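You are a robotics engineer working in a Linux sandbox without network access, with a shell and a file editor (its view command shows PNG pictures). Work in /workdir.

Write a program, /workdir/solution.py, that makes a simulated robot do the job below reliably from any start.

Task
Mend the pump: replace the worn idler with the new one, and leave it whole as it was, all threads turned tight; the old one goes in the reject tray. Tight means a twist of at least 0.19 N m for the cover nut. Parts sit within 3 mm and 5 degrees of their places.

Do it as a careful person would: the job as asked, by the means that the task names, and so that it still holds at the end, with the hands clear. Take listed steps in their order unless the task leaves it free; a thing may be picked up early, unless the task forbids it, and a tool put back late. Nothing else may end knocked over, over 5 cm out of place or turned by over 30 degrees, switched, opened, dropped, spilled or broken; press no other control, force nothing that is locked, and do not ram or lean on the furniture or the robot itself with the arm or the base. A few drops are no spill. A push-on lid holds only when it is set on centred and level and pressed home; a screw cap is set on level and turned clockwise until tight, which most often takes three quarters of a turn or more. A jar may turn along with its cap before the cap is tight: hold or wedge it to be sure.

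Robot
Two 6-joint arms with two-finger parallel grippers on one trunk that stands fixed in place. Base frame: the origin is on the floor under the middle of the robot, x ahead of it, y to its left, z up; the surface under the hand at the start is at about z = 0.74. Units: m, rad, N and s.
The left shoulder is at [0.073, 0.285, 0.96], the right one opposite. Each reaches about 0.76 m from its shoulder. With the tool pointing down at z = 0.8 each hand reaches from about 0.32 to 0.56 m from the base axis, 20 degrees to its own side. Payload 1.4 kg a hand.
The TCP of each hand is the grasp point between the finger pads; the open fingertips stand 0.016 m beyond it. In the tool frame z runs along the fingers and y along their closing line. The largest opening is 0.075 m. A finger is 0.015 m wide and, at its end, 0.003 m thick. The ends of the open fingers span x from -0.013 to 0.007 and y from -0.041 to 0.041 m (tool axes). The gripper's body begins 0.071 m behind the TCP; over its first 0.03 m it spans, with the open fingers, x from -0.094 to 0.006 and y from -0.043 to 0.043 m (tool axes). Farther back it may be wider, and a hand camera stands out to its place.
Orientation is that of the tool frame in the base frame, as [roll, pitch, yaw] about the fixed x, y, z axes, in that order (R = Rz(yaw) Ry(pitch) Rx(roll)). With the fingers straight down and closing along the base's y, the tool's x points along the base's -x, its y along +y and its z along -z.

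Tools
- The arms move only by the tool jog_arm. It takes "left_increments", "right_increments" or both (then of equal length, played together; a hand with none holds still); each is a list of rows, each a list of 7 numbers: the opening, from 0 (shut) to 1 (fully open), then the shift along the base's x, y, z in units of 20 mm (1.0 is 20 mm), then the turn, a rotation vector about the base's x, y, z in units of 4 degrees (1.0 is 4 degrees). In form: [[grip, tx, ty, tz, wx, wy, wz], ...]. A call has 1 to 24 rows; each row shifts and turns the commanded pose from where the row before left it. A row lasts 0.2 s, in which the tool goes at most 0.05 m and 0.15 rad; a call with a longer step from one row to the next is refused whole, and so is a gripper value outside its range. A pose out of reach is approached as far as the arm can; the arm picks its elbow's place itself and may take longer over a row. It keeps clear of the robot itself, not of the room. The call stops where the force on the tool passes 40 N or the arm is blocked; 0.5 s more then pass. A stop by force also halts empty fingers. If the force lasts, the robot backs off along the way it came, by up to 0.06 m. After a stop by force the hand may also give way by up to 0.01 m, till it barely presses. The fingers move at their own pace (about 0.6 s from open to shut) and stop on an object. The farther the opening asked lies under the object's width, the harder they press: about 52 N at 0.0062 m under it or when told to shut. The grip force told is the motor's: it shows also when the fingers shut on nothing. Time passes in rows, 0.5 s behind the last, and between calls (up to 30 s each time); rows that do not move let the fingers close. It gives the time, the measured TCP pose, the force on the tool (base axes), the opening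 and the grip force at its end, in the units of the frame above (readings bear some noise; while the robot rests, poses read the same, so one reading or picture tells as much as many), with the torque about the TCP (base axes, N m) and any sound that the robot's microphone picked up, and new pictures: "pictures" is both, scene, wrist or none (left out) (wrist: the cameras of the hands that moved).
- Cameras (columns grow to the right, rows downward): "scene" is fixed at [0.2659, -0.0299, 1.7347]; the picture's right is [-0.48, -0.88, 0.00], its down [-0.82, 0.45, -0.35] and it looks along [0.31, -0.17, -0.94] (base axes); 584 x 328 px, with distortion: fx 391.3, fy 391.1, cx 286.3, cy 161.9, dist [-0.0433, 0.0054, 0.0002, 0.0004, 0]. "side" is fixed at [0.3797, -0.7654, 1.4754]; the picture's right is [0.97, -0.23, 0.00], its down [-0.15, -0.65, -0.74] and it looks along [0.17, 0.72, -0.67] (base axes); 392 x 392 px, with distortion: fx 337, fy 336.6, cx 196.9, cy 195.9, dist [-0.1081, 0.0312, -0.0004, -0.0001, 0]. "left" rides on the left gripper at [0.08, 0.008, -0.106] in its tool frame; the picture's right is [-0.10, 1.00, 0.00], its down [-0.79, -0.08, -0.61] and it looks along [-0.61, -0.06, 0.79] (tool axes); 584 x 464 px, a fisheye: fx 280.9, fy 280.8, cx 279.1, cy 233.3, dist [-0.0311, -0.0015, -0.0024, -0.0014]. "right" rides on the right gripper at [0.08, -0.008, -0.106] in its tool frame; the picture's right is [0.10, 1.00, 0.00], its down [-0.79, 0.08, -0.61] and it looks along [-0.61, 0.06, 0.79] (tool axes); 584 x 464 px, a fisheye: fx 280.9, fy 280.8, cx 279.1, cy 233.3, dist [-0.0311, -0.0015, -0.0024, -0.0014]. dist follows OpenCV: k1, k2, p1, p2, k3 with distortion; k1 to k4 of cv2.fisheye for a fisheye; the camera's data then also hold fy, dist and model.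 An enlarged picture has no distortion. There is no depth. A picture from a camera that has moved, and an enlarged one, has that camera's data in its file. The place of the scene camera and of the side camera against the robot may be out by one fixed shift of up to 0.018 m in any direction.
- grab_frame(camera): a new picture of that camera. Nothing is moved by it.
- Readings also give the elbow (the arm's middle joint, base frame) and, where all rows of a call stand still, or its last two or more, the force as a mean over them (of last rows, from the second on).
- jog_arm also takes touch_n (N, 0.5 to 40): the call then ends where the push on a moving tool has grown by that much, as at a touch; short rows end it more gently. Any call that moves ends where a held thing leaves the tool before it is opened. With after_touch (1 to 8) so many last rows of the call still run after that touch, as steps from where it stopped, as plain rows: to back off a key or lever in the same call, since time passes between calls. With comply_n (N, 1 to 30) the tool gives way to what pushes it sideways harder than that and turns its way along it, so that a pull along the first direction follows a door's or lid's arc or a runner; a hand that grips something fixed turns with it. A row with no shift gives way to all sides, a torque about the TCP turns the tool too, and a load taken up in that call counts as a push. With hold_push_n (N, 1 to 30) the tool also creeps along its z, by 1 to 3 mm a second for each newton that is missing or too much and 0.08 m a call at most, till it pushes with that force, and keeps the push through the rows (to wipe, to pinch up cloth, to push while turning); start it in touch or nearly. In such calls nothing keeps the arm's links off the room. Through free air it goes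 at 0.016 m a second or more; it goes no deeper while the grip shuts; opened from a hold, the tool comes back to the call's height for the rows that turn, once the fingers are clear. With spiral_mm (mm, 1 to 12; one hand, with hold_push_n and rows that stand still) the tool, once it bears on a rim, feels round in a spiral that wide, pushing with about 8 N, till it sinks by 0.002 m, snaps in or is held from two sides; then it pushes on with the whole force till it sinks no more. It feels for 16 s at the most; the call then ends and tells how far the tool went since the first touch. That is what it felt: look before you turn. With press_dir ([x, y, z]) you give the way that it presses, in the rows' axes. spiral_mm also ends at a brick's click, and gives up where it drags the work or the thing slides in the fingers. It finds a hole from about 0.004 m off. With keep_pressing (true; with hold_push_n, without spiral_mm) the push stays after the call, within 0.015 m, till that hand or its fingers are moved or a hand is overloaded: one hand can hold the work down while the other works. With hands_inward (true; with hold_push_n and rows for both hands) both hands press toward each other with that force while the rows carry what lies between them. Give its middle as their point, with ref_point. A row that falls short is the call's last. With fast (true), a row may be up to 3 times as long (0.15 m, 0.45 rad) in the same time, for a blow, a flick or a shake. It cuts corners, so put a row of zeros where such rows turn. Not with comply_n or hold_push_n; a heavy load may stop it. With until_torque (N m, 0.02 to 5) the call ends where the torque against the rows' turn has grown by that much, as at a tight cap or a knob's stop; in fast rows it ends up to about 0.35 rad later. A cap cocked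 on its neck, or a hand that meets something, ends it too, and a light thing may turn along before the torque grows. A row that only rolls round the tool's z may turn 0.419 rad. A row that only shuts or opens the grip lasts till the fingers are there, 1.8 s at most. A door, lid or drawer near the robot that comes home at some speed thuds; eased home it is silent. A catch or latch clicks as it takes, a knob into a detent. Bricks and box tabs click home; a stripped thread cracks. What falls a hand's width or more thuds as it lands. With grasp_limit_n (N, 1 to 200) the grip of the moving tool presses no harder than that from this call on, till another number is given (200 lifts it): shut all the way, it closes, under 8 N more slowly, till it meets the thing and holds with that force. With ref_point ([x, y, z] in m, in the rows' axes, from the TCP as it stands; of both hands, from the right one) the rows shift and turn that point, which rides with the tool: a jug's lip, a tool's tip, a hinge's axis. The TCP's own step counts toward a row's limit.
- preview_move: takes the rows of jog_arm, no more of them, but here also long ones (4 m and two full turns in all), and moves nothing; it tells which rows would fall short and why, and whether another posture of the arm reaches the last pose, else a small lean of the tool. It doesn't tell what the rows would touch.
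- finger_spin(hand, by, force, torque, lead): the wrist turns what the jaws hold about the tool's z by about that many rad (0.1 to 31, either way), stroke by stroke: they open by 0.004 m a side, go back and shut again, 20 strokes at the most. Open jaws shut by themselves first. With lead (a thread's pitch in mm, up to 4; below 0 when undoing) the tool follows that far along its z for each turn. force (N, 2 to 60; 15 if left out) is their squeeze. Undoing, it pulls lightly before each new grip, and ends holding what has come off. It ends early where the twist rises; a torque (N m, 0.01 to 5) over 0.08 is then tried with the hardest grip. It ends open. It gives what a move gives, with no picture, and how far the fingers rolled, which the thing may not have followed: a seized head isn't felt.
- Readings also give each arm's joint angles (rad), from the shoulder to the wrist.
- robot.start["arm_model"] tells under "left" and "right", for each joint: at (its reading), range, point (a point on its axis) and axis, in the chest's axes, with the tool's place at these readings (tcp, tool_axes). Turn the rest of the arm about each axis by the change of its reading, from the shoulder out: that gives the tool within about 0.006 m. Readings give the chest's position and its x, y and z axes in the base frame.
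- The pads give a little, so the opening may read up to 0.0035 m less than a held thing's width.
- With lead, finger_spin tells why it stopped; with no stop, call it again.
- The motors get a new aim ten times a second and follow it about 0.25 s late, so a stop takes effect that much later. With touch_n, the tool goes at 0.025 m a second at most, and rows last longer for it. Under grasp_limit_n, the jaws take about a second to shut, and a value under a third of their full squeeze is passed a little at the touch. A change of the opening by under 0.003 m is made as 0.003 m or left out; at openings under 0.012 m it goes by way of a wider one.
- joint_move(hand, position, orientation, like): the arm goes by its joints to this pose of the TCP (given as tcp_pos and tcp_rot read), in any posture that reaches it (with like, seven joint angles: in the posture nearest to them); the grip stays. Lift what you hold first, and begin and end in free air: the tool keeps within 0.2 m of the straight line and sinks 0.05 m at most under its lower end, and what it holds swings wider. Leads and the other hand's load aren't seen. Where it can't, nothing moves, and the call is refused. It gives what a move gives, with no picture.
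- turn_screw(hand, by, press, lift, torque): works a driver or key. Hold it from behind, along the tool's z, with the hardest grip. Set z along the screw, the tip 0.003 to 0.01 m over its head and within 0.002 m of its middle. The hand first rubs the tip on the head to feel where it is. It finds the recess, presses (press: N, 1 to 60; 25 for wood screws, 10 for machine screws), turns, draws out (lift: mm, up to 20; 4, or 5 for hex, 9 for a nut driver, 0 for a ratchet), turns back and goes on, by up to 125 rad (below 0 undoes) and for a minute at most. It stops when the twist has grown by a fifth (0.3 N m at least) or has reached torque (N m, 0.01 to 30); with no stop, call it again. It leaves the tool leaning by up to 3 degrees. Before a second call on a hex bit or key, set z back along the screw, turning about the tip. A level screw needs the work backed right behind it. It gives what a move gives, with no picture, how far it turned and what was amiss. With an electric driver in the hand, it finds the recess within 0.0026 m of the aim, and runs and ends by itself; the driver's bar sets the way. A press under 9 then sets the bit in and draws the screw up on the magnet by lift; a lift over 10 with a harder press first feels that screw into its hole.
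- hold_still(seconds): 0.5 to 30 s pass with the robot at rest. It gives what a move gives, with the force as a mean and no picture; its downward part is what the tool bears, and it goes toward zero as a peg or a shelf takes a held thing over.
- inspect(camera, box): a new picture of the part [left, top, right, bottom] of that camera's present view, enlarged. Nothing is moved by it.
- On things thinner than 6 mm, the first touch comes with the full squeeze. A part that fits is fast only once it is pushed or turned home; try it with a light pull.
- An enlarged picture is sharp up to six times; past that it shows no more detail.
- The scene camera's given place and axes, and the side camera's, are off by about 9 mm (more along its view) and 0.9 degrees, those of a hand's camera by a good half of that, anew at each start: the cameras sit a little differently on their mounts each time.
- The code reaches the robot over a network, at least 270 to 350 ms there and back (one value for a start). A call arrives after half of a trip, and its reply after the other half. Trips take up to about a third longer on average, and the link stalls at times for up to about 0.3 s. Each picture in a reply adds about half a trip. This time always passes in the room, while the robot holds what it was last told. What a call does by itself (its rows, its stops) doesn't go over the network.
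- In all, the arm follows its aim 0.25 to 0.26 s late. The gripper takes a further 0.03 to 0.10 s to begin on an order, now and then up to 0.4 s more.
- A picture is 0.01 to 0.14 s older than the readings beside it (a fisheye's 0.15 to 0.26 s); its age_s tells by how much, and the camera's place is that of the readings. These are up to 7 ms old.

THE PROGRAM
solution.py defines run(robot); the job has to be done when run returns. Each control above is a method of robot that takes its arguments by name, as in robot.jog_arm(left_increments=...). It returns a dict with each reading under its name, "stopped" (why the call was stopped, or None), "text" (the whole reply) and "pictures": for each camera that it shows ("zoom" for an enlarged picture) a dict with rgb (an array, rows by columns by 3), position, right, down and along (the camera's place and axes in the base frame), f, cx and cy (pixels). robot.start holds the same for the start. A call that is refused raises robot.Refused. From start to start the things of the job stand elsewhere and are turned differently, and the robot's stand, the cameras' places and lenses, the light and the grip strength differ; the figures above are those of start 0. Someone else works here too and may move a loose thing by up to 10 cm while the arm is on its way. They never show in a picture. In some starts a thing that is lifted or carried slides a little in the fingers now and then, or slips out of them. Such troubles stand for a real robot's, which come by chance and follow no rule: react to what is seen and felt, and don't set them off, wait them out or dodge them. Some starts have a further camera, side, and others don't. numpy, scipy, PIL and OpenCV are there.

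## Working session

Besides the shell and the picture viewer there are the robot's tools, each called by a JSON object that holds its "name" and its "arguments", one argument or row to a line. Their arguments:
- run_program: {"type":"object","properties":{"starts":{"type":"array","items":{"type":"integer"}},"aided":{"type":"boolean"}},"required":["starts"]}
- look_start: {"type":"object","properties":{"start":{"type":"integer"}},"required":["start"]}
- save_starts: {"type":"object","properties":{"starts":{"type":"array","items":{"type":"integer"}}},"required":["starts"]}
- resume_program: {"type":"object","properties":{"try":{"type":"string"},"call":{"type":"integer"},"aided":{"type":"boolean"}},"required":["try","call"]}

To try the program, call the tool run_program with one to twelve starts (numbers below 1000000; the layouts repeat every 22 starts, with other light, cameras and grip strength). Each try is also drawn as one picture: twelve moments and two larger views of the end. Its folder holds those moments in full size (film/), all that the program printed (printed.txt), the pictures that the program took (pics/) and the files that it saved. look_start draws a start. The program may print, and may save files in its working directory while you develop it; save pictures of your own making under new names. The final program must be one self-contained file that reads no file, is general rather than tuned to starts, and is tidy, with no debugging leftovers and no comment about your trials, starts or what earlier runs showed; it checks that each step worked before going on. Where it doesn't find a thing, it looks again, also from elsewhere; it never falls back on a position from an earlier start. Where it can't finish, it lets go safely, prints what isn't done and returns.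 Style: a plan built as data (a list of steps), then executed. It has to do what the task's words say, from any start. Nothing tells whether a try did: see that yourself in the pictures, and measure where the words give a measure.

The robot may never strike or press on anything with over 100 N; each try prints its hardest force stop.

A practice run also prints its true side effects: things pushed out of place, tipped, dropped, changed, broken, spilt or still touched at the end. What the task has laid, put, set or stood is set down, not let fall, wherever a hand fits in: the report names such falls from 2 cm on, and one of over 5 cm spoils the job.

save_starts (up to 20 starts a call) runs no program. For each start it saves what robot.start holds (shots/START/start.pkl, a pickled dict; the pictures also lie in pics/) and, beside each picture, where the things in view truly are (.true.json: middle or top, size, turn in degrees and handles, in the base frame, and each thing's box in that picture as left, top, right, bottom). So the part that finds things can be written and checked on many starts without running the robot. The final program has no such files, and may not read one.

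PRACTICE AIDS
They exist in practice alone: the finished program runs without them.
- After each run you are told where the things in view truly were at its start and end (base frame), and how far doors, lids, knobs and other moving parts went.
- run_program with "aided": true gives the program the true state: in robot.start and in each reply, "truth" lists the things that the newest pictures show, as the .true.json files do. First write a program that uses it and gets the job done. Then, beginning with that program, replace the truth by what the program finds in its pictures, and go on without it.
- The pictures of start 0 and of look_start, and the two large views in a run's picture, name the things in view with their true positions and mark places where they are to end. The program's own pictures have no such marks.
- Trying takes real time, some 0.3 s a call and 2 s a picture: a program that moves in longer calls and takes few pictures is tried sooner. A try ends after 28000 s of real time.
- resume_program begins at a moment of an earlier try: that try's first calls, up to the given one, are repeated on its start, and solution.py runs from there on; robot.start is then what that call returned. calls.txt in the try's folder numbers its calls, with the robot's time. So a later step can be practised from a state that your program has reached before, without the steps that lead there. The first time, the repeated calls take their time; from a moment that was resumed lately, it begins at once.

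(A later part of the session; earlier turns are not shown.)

```bash
cd /workdir && cat src/d_arm.py src/e_job.py
```

```text
# ---------------------------------------------------------------- the working arm

BENCH_Z = 0.74
JOINTS = [0, 1, 3, 4, 5, 6]
FULL_OPENING = 0.075
WIND_UP = np.array([0.011, 0, 0, 0, -0.025, 0.025])
ROW_SHIFT, ROW_TURN = 0.02, 4 * DEG
STILL = np.zeros(6)
MOUNT = pose(Rotation.from_euler("xyz", [-37.77, 0, 84.45], degrees=True).as_matrix(), [0.0788, -0.0082, -0.1052])


def read_pose(reply, side):
    return pose(Rotation.from_euler("xyz", reply[side + "_tcp_rot"]).as_matrix(), reply[side + "_tcp_pos"])


def pointing_down(lean):
    """The tool with its fingers down and its camera toward x, the wrist leaning toward the camera's side."""
    return pose(rot([np.pi, 0, 0]) @ rot([0, -lean, 0]))


def rows_for(step, opening, pace, turn=0.14):
    """Rows of jog_arm that make a step at up to `pace` metres and `turn` radians a row."""
    n = max(1, int(np.ceil(max(norm(step[:3]) / pace, norm(step[3:]) / turn))))
    grip = float(np.clip(opening / FULL_OPENING, 0, 1))
    return [[grip, *map(float, step[:3] / n / ROW_SHIFT), *map(float, step[3:] / n / ROW_TURN)]] * n


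class Chain:
    """The right arm's kinematics in the base frame."""

    def __init__(self, start):
        model = start["arm_model"]["right"]
        chest = pose(np.array(start["chest axes"]).T, start["chest position"])
        self.zero, self.limits = np.array(model["at"])[JOINTS], np.array(model["range"])[JOINTS]
        self.points = apply(chest, np.array(model["point"])[JOINTS])
        axes = np.array(model["axis"])[JOINTS] @ chest[:3, :3].T
        self.axes = axes / norm(axes, axis=1, keepdims=True)
        self.tool = chest @ pose(Rotation.from_matrix(np.array(model["tool_axes"]).T).as_matrix(), model["tcp"])

    def forward(self, angles):
        """The tool's pose and its Jacobian."""
        frame, points, axes = HERE, [], []
        for point, axis, angle in zip(self.points, self.axes, angles - self.zero):
            points.append(apply(frame, point))
            axes.append(frame[:3, :3] @ axis)
            turn = rot(axis * angle)
            frame = frame @ pose(turn, point - turn @ point)
        frame = frame @ self.tool
        return frame, np.vstack([np.cross(axes, frame[:3, 3] - np.array(points)).T, np.array(axes).T])

    def heading(self, point):
        """The direction from the shoulder to a point."""
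        return np.arctan2(point[1] - self.points[0, 1], point[0] - self.points[0, 0])

    def roll(self, tool):
        """About how far the wrist is rolled at a pose."""
        return wrap(np.pi + self.heading(tool[:3, 3]) - yaw_of(tool))

    def inverse(self, target):
        """The joint angles that put the tool at a pose, or None."""
        angles = np.array([self.heading(target[:3, 3]), 0.7, 1.3, 1.1, 1.57, self.roll(target)])
        for _ in range(14):
            frame, jacobian = self.forward(angles)
            error = gap(frame, target)
            if norm(error) < 2e-5:
                return angles
            step = np.linalg.solve(jacobian.T @ jacobian + 1e-6 * np.eye(6), jacobian.T @ error)
            angles = angles + step * min(1, 0.6 / norm(step))
        return None


class Arm:
    """The right arm, moved in the pump's frame.

    Its joints are not quite where they are read and its camera is not quite where it is said to be. Each sighting
    of the pump improves an estimate of these errors, and what is left over corrects the moves that follow."""

    SPREAD = np.r_[np.array([0.5, 0.7, 0.7, 3, 3, 3]) * DEG, 0.05, 0.05, 0.02, 0.3]

    def __init__(self, robot):
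        self.robot, self.chain = robot, Chain(robot.start)
        self.lens = View(robot.start["pictures"]["right"])
        self.mount = MOUNT
        self.opening = FULL_OPENING
        self.errors, self.first_guess = np.zeros(10), raised(HERE, BENCH_Z)
        self.sightings, self.leftover = [], HERE
        self.note(robot.start)

    def note(self, reply):
        self.reply, self.read = reply, read_pose(reply, "right")
        self.angles = np.array(reply["right_joint angles"])[JOINTS]
        self.width = reply["right_gripper_width"]

    def pump(self, errors=None):
        """The pump's pose in the base frame."""
        errors = self.errors if errors is None else errors
        return moved(self.first_guess, np.r_[errors[6:9], 0, 0, errors[9]])

    def model(self, read, angles, errors):
        bent = self.chain.forward(angles + errors[:6])[0] @ inv(self.chain.forward(angles)[0])
        return inv(self.pump(errors)) @ bent @ read

    @property
    def tool(self):
        """The tool's true pose in the pump's frame."""
        return self.leftover @ self.model(self.read, self.angles, self.errors)

    @property
    def camera(self):
        return self.tool @ self.mount

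    def sighted(self, tool):
        """Takes in the tool's pose as a picture of the pump shows it."""
        self.sightings = [s for s in self.sightings if abs(s[1] - self.angles).max() > 0.15][-9:]
        self.sightings.append((self.read, self.angles, tool))
        noise = np.repeat([1 * MM, 0.25 * DEG], 3)

        def misfit(errors):
            return np.concatenate([gap(self.model(read, angles, errors), seen) / noise
                                   for read, angles, seen in self.sightings] + [errors / self.SPREAD])

        now = misfit(self.errors)
        jacobian = np.stack([(misfit(self.errors + 1e-5 * e) - now) / 1e-5 for e in np.eye(10)], 1)
        self.errors = self.errors - np.linalg.lstsq(jacobian, now, rcond=None)[0]
        self.leftover = tool @ inv(self.model(self.read, self.angles, self.errors))

    def in_base(self, tool):
        return self.pump() @ inv(self.leftover) @ tool

    def room(self, tool):
        """How far, in radians, the joints stay from their ends and the elbow from straight at a pose."""
        angles = self.chain.inverse(self.in_base(tool))
        if angles is None:
            return -1.0
        angles = angles - self.errors[:6]
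        return min((angles - self.chain.limits[:, 0]).min(), (self.chain.limits[:, 1] - angles).min(), angles[2] - 0.3)

    def joints_for(self, tool):
        """The joint readings at which the tool truly has a pose."""
        angles = self.chain.inverse(self.in_base(tool))
        if angles is None:
            raise Trouble("a pose is out of reach")
        return angles - self.errors[:6]

    def vantage(self, heading):
        """A pose from which the camera overlooks the bench in a direction from the shoulder."""
        place = np.r_[self.chain.points[0, :2] + 0.40 * np.array([np.cos(heading), np.sin(heading)]), BENCH_Z + 0.2]
        return inv(self.in_base(HERE)) @ pose(rot([0, 0, heading + np.pi]), place) @ pointing_down(12 * DEG)

    def rows(self, path, pace, turn=0.14):
        """The rows that lead through a list of joint angles."""
        poses = [self.chain.forward(angles)[0] for angles in path]
        return [row for a, b in zip(poses, poses[1:]) for row in rows_for(gap(a, b), self.opening, pace, turn)]

    def play(self, rows, **options):
        """Runs rows; tells why they were stopped, if they were."""
        for first in range(0, len(rows), 24):
            self.note(self.robot.jog_arm(right_increments=rows[first:first + 24], **options))
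            if self.reply["stopped"]:
                break
        return self.reply["stopped"]

    def go(self, *tools, pace=0.025, **options):
        return self.play(self.rows([self.angles, *map(self.joints_for, tools)], pace), **options)

    def trace(self, tools, turn, **options):
        """Moves as from the first of these poses to the last, however far the tool stands off the first."""
        return self.play(self.rows([self.joints_for(tool) for tool in tools], 0.01, turn), **options)

    def arc(self, start, end):
        """Poses that lead from one to another by way of the joints, at an even change of height."""
        first, last = self.joints_for(start), self.joints_for(end)
        path, frame = [], inv(self.in_base(HERE))
        for share in np.linspace(0, 1, int(abs(last - first).max() / 0.2) + 2)[1:]:
            tool = frame @ self.chain.forward(first + share * (last - first) + self.errors[:6])[0]
            path.append(raised(tool, start[2, 3] + share * (end[2, 3] - start[2, 3]) - tool[2, 3]))
        return path

    def settle(self, tool, **options):
        """Comes down on a pose, always from the same side, so that the joints' lag and play are always the same."""
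        above = self.joints_for(raised(tool, 8 * MM))
        rows = (self.rows([self.angles, above + WIND_UP], 0.015) + self.rows([above + WIND_UP, above], 0.004)
                + self.rows([above, self.joints_for(tool)], 0.003))
        return self.play(rows + rows_for(STILL, self.opening, 1), **options)

    def grip(self, opening, **options):
        self.opening = opening
        self.play(rows_for(STILL, opening, 1), **options)

    def look(self, points, needed=None):
        """An enlarged picture of some points, given in the camera's frame; it leaves out none of those `needed`."""
        points = points if needed is None else np.vstack([points, needed])
        pixels = self.lens.pixels(points)
        low, high = pixels.min(0), pixels.max(0)
        least = 55 * MM * self.lens.focal[0] / norm(points.mean(0))
        half = min(max((high - low).max() / 2 + 8, least), 170)
        middle = (low + high) / 2
        if needed is not None:
            pixels = self.lens.pixels(needed)
            middle = np.clip(middle, pixels.max(0) - half + 8, pixels.min(0) + half - 8)
        middle = np.clip(middle, half, self.lens.size - half)
        box = [int(v) for v in (*(middle - half), *(middle + half))]
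        return self.taken(self.robot.inspect(camera="right", box=box)["pictures"]["zoom"])

    def look_round(self):
        return self.taken(self.robot.grab_frame(camera="right")["pictures"]["right"])

    def taken(self, picture):
        view = View(picture)
        self.read = view.camera @ inv(MOUNT)
        return view

    def calibrate(self):
        """Finds the camera's place on the hand from the outline of the open fingers; tells whether it did."""
        hand = Hand(self.width)
        body, frame = [(hand, HERE)], inv(MOUNT)
        view = self.look(apply(frame, hand.points))
        sight = frame[:3, 3] / norm(frame[:3, 3])
        frames = [pose(frame[:3, :3], frame[:3, 3] + sight * d * MM) for d in range(-18, 19, 3)]
        start = pose(frame[:3, :3], sweep(view, body, [], frames, 50)[:3, 3])
        match = refine(view, body, [], start, [0.01] * 3 + [0.1 * DEG] * 3, reaches=(6, 4, 3, 2, 1.5, 1.2))
        if match.support > 0.75:
            self.mount = inv(match.frame)
        return match.support > 0.75


# ---------------------------------------------------------------- the job

PITCH = 1.25 * MM
TIGHT = 0.25
LEANS = {10 * DEG: 0, 0: 0.15, 20 * DEG: 0.5, 30 * DEG: 1.5}
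YAWS = np.arange(24) * 15 * DEG
HEADINGS = np.array([15, -15, 45, 0, 30, -35]) * DEG
PAD = at(2.5, 0, -9)
PUMP_SLACK = [5 * MM] * 3 + [1 * DEG] * 3
WIDE_SLACK = [30 * MM] * 3 + [6 * DEG] * 3


class Astray(Trouble):
    """A thing is not where it was thought to be."""


class Part:
    """A thing and where it is. Lengths are given in millimetres, the squeeze in newtons.

    The fingers take it at the height `hold`, where it is `width` across. Going down to its seat, it first meets the
    pump when its underside is at the height `entry`."""

    def __init__(self, name, shape, seat=None, hold=0, width=0, squeeze=0, entry=0, seated=True):
        self.name, self.shape, self.seat, self.squeeze = name, shape, seat, squeeze
        self.hold, self.width, self.entry = hold * MM, width * MM, entry * MM
        self.opening = min(self.width + 20 * MM, FULL_OPENING)
        self.seated, self.place = seated, seat if seated else None

    def grip(self, yaw, lean):
        """The tool's pose in the part's frame."""
        return raised(at(yaw=yaw), self.hold) @ pointing_down(lean) @ PAD

    def turns(self):
        """The turns that leave the part as it is."""
        return YAWS if self.shape is NUT else np.arange(12) * TOOTH if self.shape is IDLER else [0]

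    def slack(self, across, up, tilt, turn):
        return [across * MM, across * MM, up * MM, tilt * DEG, tilt * DEG, (turn if self.shape.period else 1e-3) * DEG]


class Job:
    def __init__(self, robot):
        self.robot, self.arm, self.bench = robot, Arm(robot), Bench()
        self.parts = {part.name: part for part in (
            Part("housing", BASE, HERE),
            Part("tray", TRAY, seated=False),
            Part("pulley", PULLEY, at(-AXLE_X, 0, PULLEY_Z), 9.5, 51, 45, SHAFT_TOP_Z),
            Part("first nut", NUT, at(STUD_X, 0, COVER_TOP_Z), 15, 25, 35, STUD_TOP_Z),
            Part("second nut", NUT, at(-STUD_X, 0, COVER_TOP_Z), 15, 25, 35, STUD_TOP_Z),
            Part("cover", COVER, at(0, 0, DECK_Z), 11, 57.5, 60, SHAFT_TOP_Z),
            Part("worn idler", IDLER, at(AXLE_X, 0, FLOOR_Z, TOOTH / 2), 30, 13, 45, DECK_Z),
            Part("new idler", IDLER, at(AXLE_X, 0, FLOOR_Z, TOOTH / 2), 30, 13, 45, DECK_Z, seated=False))}
        self.held, self.in_hand = None, None

    # ------------------------------------------------------------ looking

    def bodies(self, *but):
        """All that is known to stand on the bench or to sit in the pump."""
        return [(part.shape, part.place) for part in self.parts.values()
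                if part.place is not None and part not in but]

    def in_the_way(self, *but):
        """All that may hide something, in the camera's frame."""
        hand = [(Hand(self.arm.width), HERE)]
        if self.held and self.held not in but:
            hand.append((self.held.shape, self.in_hand))
        return placed(self.bodies(*but), inv(self.arm.camera)) + placed(hand, inv(self.arm.mount))

    def landmarks(self, *but):
        return [part for part in self.parts.values() if part.seated and part.shape is not IDLER and part not in but]

    def see(self, loose=None):
        """Looks at the pump, but for a `loose` part of it, and at what the hand holds. Returns the picture."""
        arm = self.arm
        near = self.in_hand if self.held else None if loose is None else inv(arm.tool) @ loose.place
        needed = None if near is None else apply(inv(arm.mount) @ near, (self.held or loose).shape.points)
        view = arm.look(apply(inv(arm.camera), BASE.points), needed)
        if self.held:
            self.see_held(view)
        fixed = self.landmarks(loose)
        bodies, others, guess = [(p.shape, p.place) for p in fixed], self.in_the_way(*fixed), inv(arm.camera)
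        match = follow(view, bodies, others, guess, PUMP_SLACK, 24)
        if match.support < 0.75:
            match = max(match, self.seek(view, bodies, others, guess), key=lambda m: m.count)
        if match.support < 0.6 or match.count < 80:
            raise Trouble("the pump does not look as it should")
        arm.sighted(inv(arm.mount @ match.frame))
        return view

    @staticmethod
    def seek(view, bodies, others, guess):
        """Finds the pump in a picture where its pose is only roughly known."""
        frames = [pose(guess[:3, :3], guess[:3, 3] * scale) @ at(yaw=yaw * DEG)
                  for scale in (0.94, 0.97, 1, 1.03, 1.06) for yaw in (-6, -3, 0, 3, 6)]
        match = refine(view, bodies, others, sweep(view, bodies, others, frames, 90), WIDE_SLACK,
                       reaches=(8, 6, 4, 3, 2, 1.5, 1.2))
        return follow(view, bodies, others, match.frame, WIDE_SLACK, 10)

    def see_held(self, view):
        """Finds how the part sits in the fingers."""
        part, arm = self.held, self.arm
        body, others, guess = [(part.shape, HERE)], self.in_the_way(part), inv(arm.mount) @ self.in_hand
        slack = part.slack(2, 2, 2, 2)
        match = follow(view, body, others, guess, slack, 40)
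        if part.shape.marks:
            turned = spin(view, part.shape.marks, others, match.frame, np.arange(-20, 20.1, 0.5) * DEG)
            match.frame = turned
        if match.support > 0.55:
            self.in_hand = arm.mount @ match.frame
        return match

    def examine(self, part, guess, reach=25 * MM):
        """Looks closely for a part that stands near a pose, and notes where it is. Tells whether it is there."""
        arm, shape = self.arm, part.shape
        size = shape.high[0] + reach
        view = arm.look(apply(inv(arm.camera) @ guess, np.vstack([grid(1, size, z).reshape(-1, 3)
                                                                  for z in (0, shape.high[2])])))
        frame, body, others = inv(arm.camera) @ guess, [(shape, HERE)], self.in_the_way(part)
        cell = max(0.5 * MM, shape.high[0] / 80)
        yaws = [0] if shape in (NUT, PULLEY) else np.arange(-15, 15, 2) * DEG
        frame = frame @ search(view, body, frame, reach, cell, yaws)[0]
        match = follow(view, body, others, frame, part.slack(10, 2, 0.7, 10 if len(yaws) > 1 else 1e-3), 8)
        if match.support < 0.6 or match.count < 40:
            return False
        if shape.marks:
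            match.frame = spin(view, shape.marks, others, match.frame, np.arange(-180, 180, 1.5) * DEG)
        seen = arm.camera @ match.frame
        top = apply(seen, np.array([0, 0, part.hold]))
        part.place = pose(rot([0, 0, yaw_of(seen)]), top - [0, 0, part.hold])
        return True

    def overlook(self, heading):
        """Maps the bench in a direction from the shoulder. Returns the picture."""
        arm = self.arm
        arm.opening = FULL_OPENING
        self.travel(arm.vantage(heading))
        try:
            self.see()
        except Trouble:
            pass
        view = arm.look_round()
        self.bench.update(view, arm.camera, self.in_the_way())
        return view

    def spot(self, part, view):
        """Tries the likeliest places of a part in an overview. Tells whether it is at one of them."""
        shape, strange = part.shape, grown(self.bench.strange, 3)
        yaws = [0] if shape in (NUT, PULLEY) else np.arange(0, shape.period, 5 * DEG)
        guesses = search(view, [(shape, HERE)], inv(self.arm.camera), 0.36, max(1.2 * MM, shape.high[0] / 28), yaws, 3,
                         lambda points: self.bench.lookup(strange, points))
        return any(self.examine(part, guess, 12 * MM) for guess in guesses)

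    def find(self, part):
        """Looks for a loose part from one place after another, first toward where it was."""
        headings = list(HEADINGS)
        if part.place is not None:
            headings.insert(0, self.heading(part.place))
        part.place, part.seated = None, False
        if not any(self.spot(part, self.overlook(heading)) for heading in headings):
            raise Trouble(f"the {part.name} is nowhere to be seen")

    def heading(self, place):
        return self.arm.chain.heading(self.arm.in_base(place)[:3, 3])

    # ------------------------------------------------------------ choosing poses

    def strain(self, tool, part, opening):
        """How badly a pose suits the hand: infinite where it is out of reach or would hit something."""
        room = min(self.arm.room(tool), self.arm.room(raised(tool, max(part.entry + 45 * MM - tool[2, 3], 0.03))))
        if room < 0.04:
            return np.inf
        points = apply(tool, Hand(opening).hull())
        points = points[points[:, 2] < 105 * MM]
        local = [(shape, apply(inv(place), points)) for shape, place in self.bodies(part)]
        hits = [any(shape.holds(p, margin * MM).any() for shape, p in local) for margin in (2.5, 6, 12)]
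        if hits[0] or points[:, 2].min() < -3 * MM:
            return np.inf
        away = (points[:, 2] < 80 * MM) & (norm(points[:, :2] - tool[:2, 3], axis=1) > part.shape.high[0] + 30 * MM)
        return (1.5 * hits[1] + 0.4 * hits[2] + 5 * max(0, 0.15 - room)
                + 2 * self.bench.lookup(self.bench.strange, points[away]).any())

    def easiest(self, options, part, bound=np.inf):
        """Of (cost, tool pose, item), the one that suits best, with its strain added; None if none is under bound."""
        chain, frame = self.arm.chain, self.arm.in_base(HERE)
        rolled = [(cost + 0.1 * roll ** 2, tool, item) for cost, tool, item in options
                  for roll in [chain.roll(frame @ tool)] if abs(roll) < 2.1]
        best = None
        for cost, tool, item in sorted(rolled, key=lambda option: option[0]):
            if cost >= bound:
                break
            cost += self.strain(tool, part, part.opening)
            if cost < bound:
                best, bound = (cost, tool, item), cost
        return best

    def choose_grip(self, part, goals):
        """The grip that suits best both for taking a part and for bringing it to one of `goals`: (cost, pose)."""
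        yaws = [0, np.pi] if part.shape is COVER else YAWS
        options = [(cost, part.place @ part.grip(yaw, lean), part.grip(yaw, lean))
                   for lean, cost in LEANS.items() for yaw in yaws]
        best, bound = None, np.inf
        while True:
            take = self.easiest(options, part, bound)
            if take is None:
                break
            options = [option for option in options if option[2] is not take[2]]
            bring = self.easiest([(cost, goal @ take[2], None) for cost, goal in goals], part, bound - take[0])
            if bring:
                best, bound = take[2], take[0] + bring[0]
                if bring[0] < 0.5:
                    break
        if best is None:
            raise Trouble(f"there is no way to grip the {part.name}")
        return best

    def choose_goal(self, goals):
        """The one of `goals` to which the held part is best brought."""
        best = self.easiest([(cost, goal @ inv(self.in_hand), goal) for cost, goal in goals], self.held)
        if best is None:
            raise Trouble(f"the {self.held.name} cannot be brought to its place")
        return best[2]

    def free_spots(self, part):
        """Bare places on the bench, the cheaper the more room they leave and the easier they are to reach."""
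        clearance = self.bench.clearance(self.bodies(part))
        outline = part.shape.hull()[::3]
        frame, shoulder = self.arm.in_base(HERE), self.arm.chain.points[0]
        spots = []
        for place in self.bench.cells[::3, ::3][clearance[::3, ::3] > 30 * MM]:
            out = norm((apply(frame, place) - shoulder)[:2])
            cost = 3 * norm(place) + 15 * max(0, abs(out - 0.37) - 0.05)
            for yaw in np.arange(8) * TURN / 8 if part.shape is COVER else [0]:
                spot = pose(rot([0, 0, yaw]), place)
                room = self.bench.lookup(clearance, apply(spot, outline)).min()
                if room > 15 * MM and cost < 2:
                    spots.append((cost + 30 * max(0, 55 * MM - room), spot))
        spots = sorted(spots, key=lambda spot: spot[0])[:80 if part.shape is COVER else 8]
        return [(cost - spots[0][0], spot @ at(yaw=yaw)) for cost, spot in spots
                for yaw in ([0] if part.shape is COVER else YAWS)]

    def tray_spots(self):
        """Places in the tray; the far ones are reached by setting the part down on its rim."""
        tray = self.parts["tray"].place
        out = self.heading(tray) - yaw_of(self.arm.in_base(HERE))
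        spots = []
        for x, y in (0, 0), (22, 0), (-22, 0), (22, 10), (22, -10), (-22, 10), (-22, -10):
            for tilt in np.array([0, 12, 24]) * DEG:
                place = apply(tray, np.array([x, y, 4 + 21 * np.sin(tilt)]) * MM)
                tipped = pose(rot(tilt * np.array([np.sin(out), -np.cos(out), 0])), place)
                spots += [(np.hypot(x, y) / 100 + 1.5 * tilt, tipped @ at(yaw=yaw)) for yaw in YAWS]
        return spots

    def stroke(self, nut):
        """The lean with which the hand can turn a nut farthest, and the two ends of that turn."""
        chain, frame, choices = self.arm.chain, self.arm.in_base(HERE), []
        straight = chain.roll(frame @ nut.seat @ nut.grip(0, 0))
        yaws = straight + np.arange(-110, 111, 10) * DEG
        for lean in np.array([10, 15, 20]) * DEG:
            fits = [self.strain(nut.seat @ nut.grip(yaw, lean), nut, nut.opening) < 1.5 for yaw in yaws]
            choices += [(min(b - a, 18) - lean / (2 * DEG) - abs(a + b - 22) / 100, lean, yaws[a], yaws[b])
                        for a in range(len(yaws)) for b in range(a + 4, min(a + 19, len(yaws))) if all(fits[a:b + 1])]
        if not choices:
            raise Trouble(f"there is no way to turn the {nut.name}")
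        return max(choices)[1:]

    # ------------------------------------------------------------ moving

    def travel(self, tool):
        """Goes up, across and down to a pose, high enough to clear all that is known."""
        arm = self.arm
        start, points = arm.tool, Hand(max(arm.opening, arm.width)).hull()
        if self.held:
            points = np.vstack([points, apply(self.in_hand, self.held.shape.hull())])
        for height in np.array([60, 75, 90, 110]) * MM:
            up, over = (raised(end, max(0, height - apply(end, points)[:, 2].min())) for end in (start, tool))
            path = arm.arc(up, over)
            steps = [moved(a, share * gap(a, b)) for a, b in zip([up] + path, path) for share in np.arange(8) / 8]
            swept = np.vstack([apply(raised(step, -10 * MM), points) for step in steps])
            swept = swept[swept[:, 2] < 0.1]
            if not (any(shape.holds(apply(inv(place), swept), 12 * MM).any() for shape, place in self.bodies())
                    or self.bench.lookup(self.bench.strange, swept[swept[:, 2] < 75 * MM]).any()):
                break
        self.check(arm.go(up, *path, raised(tool, min(over[2, 3] - tool[2, 3], 10 * MM)), tool, pace=0.02))

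    def check(self, stopped=None):
        """Makes sure that a move ran through and that the hand still holds what it held."""
        if self.held and self.arm.width < self.held.width - 5 * MM:
            part, self.held = self.held, None
            part.place = at(*(self.arm.tool[:2, 3] / MM))
            raise Astray(f"the {part.name} left the fingers")
        if stopped:
            raise Trouble(f"the arm was stopped: {stopped}")

    def locate(self, part):
        """Finds a part anew from close by."""
        if part.seated:
            self.see()
        elif not self.examine(part, raised(part.place, -part.place[2, 3])):
            raise Astray(f"the {part.name} has been moved")

    def take(self, part, grip):
        """Closes the fingers on a part."""
        arm = self.arm
        arm.opening = part.opening
        hover = part.shape.high[2] - part.hold + 18 * MM
        self.travel(raised(part.place @ grip, hover + 10 * MM))
        self.locate(part)
        for height, allowed in [(hover, 3 * MM)] * 3, [(4 * MM, 1.2 * MM)] * 4:
            pass
```

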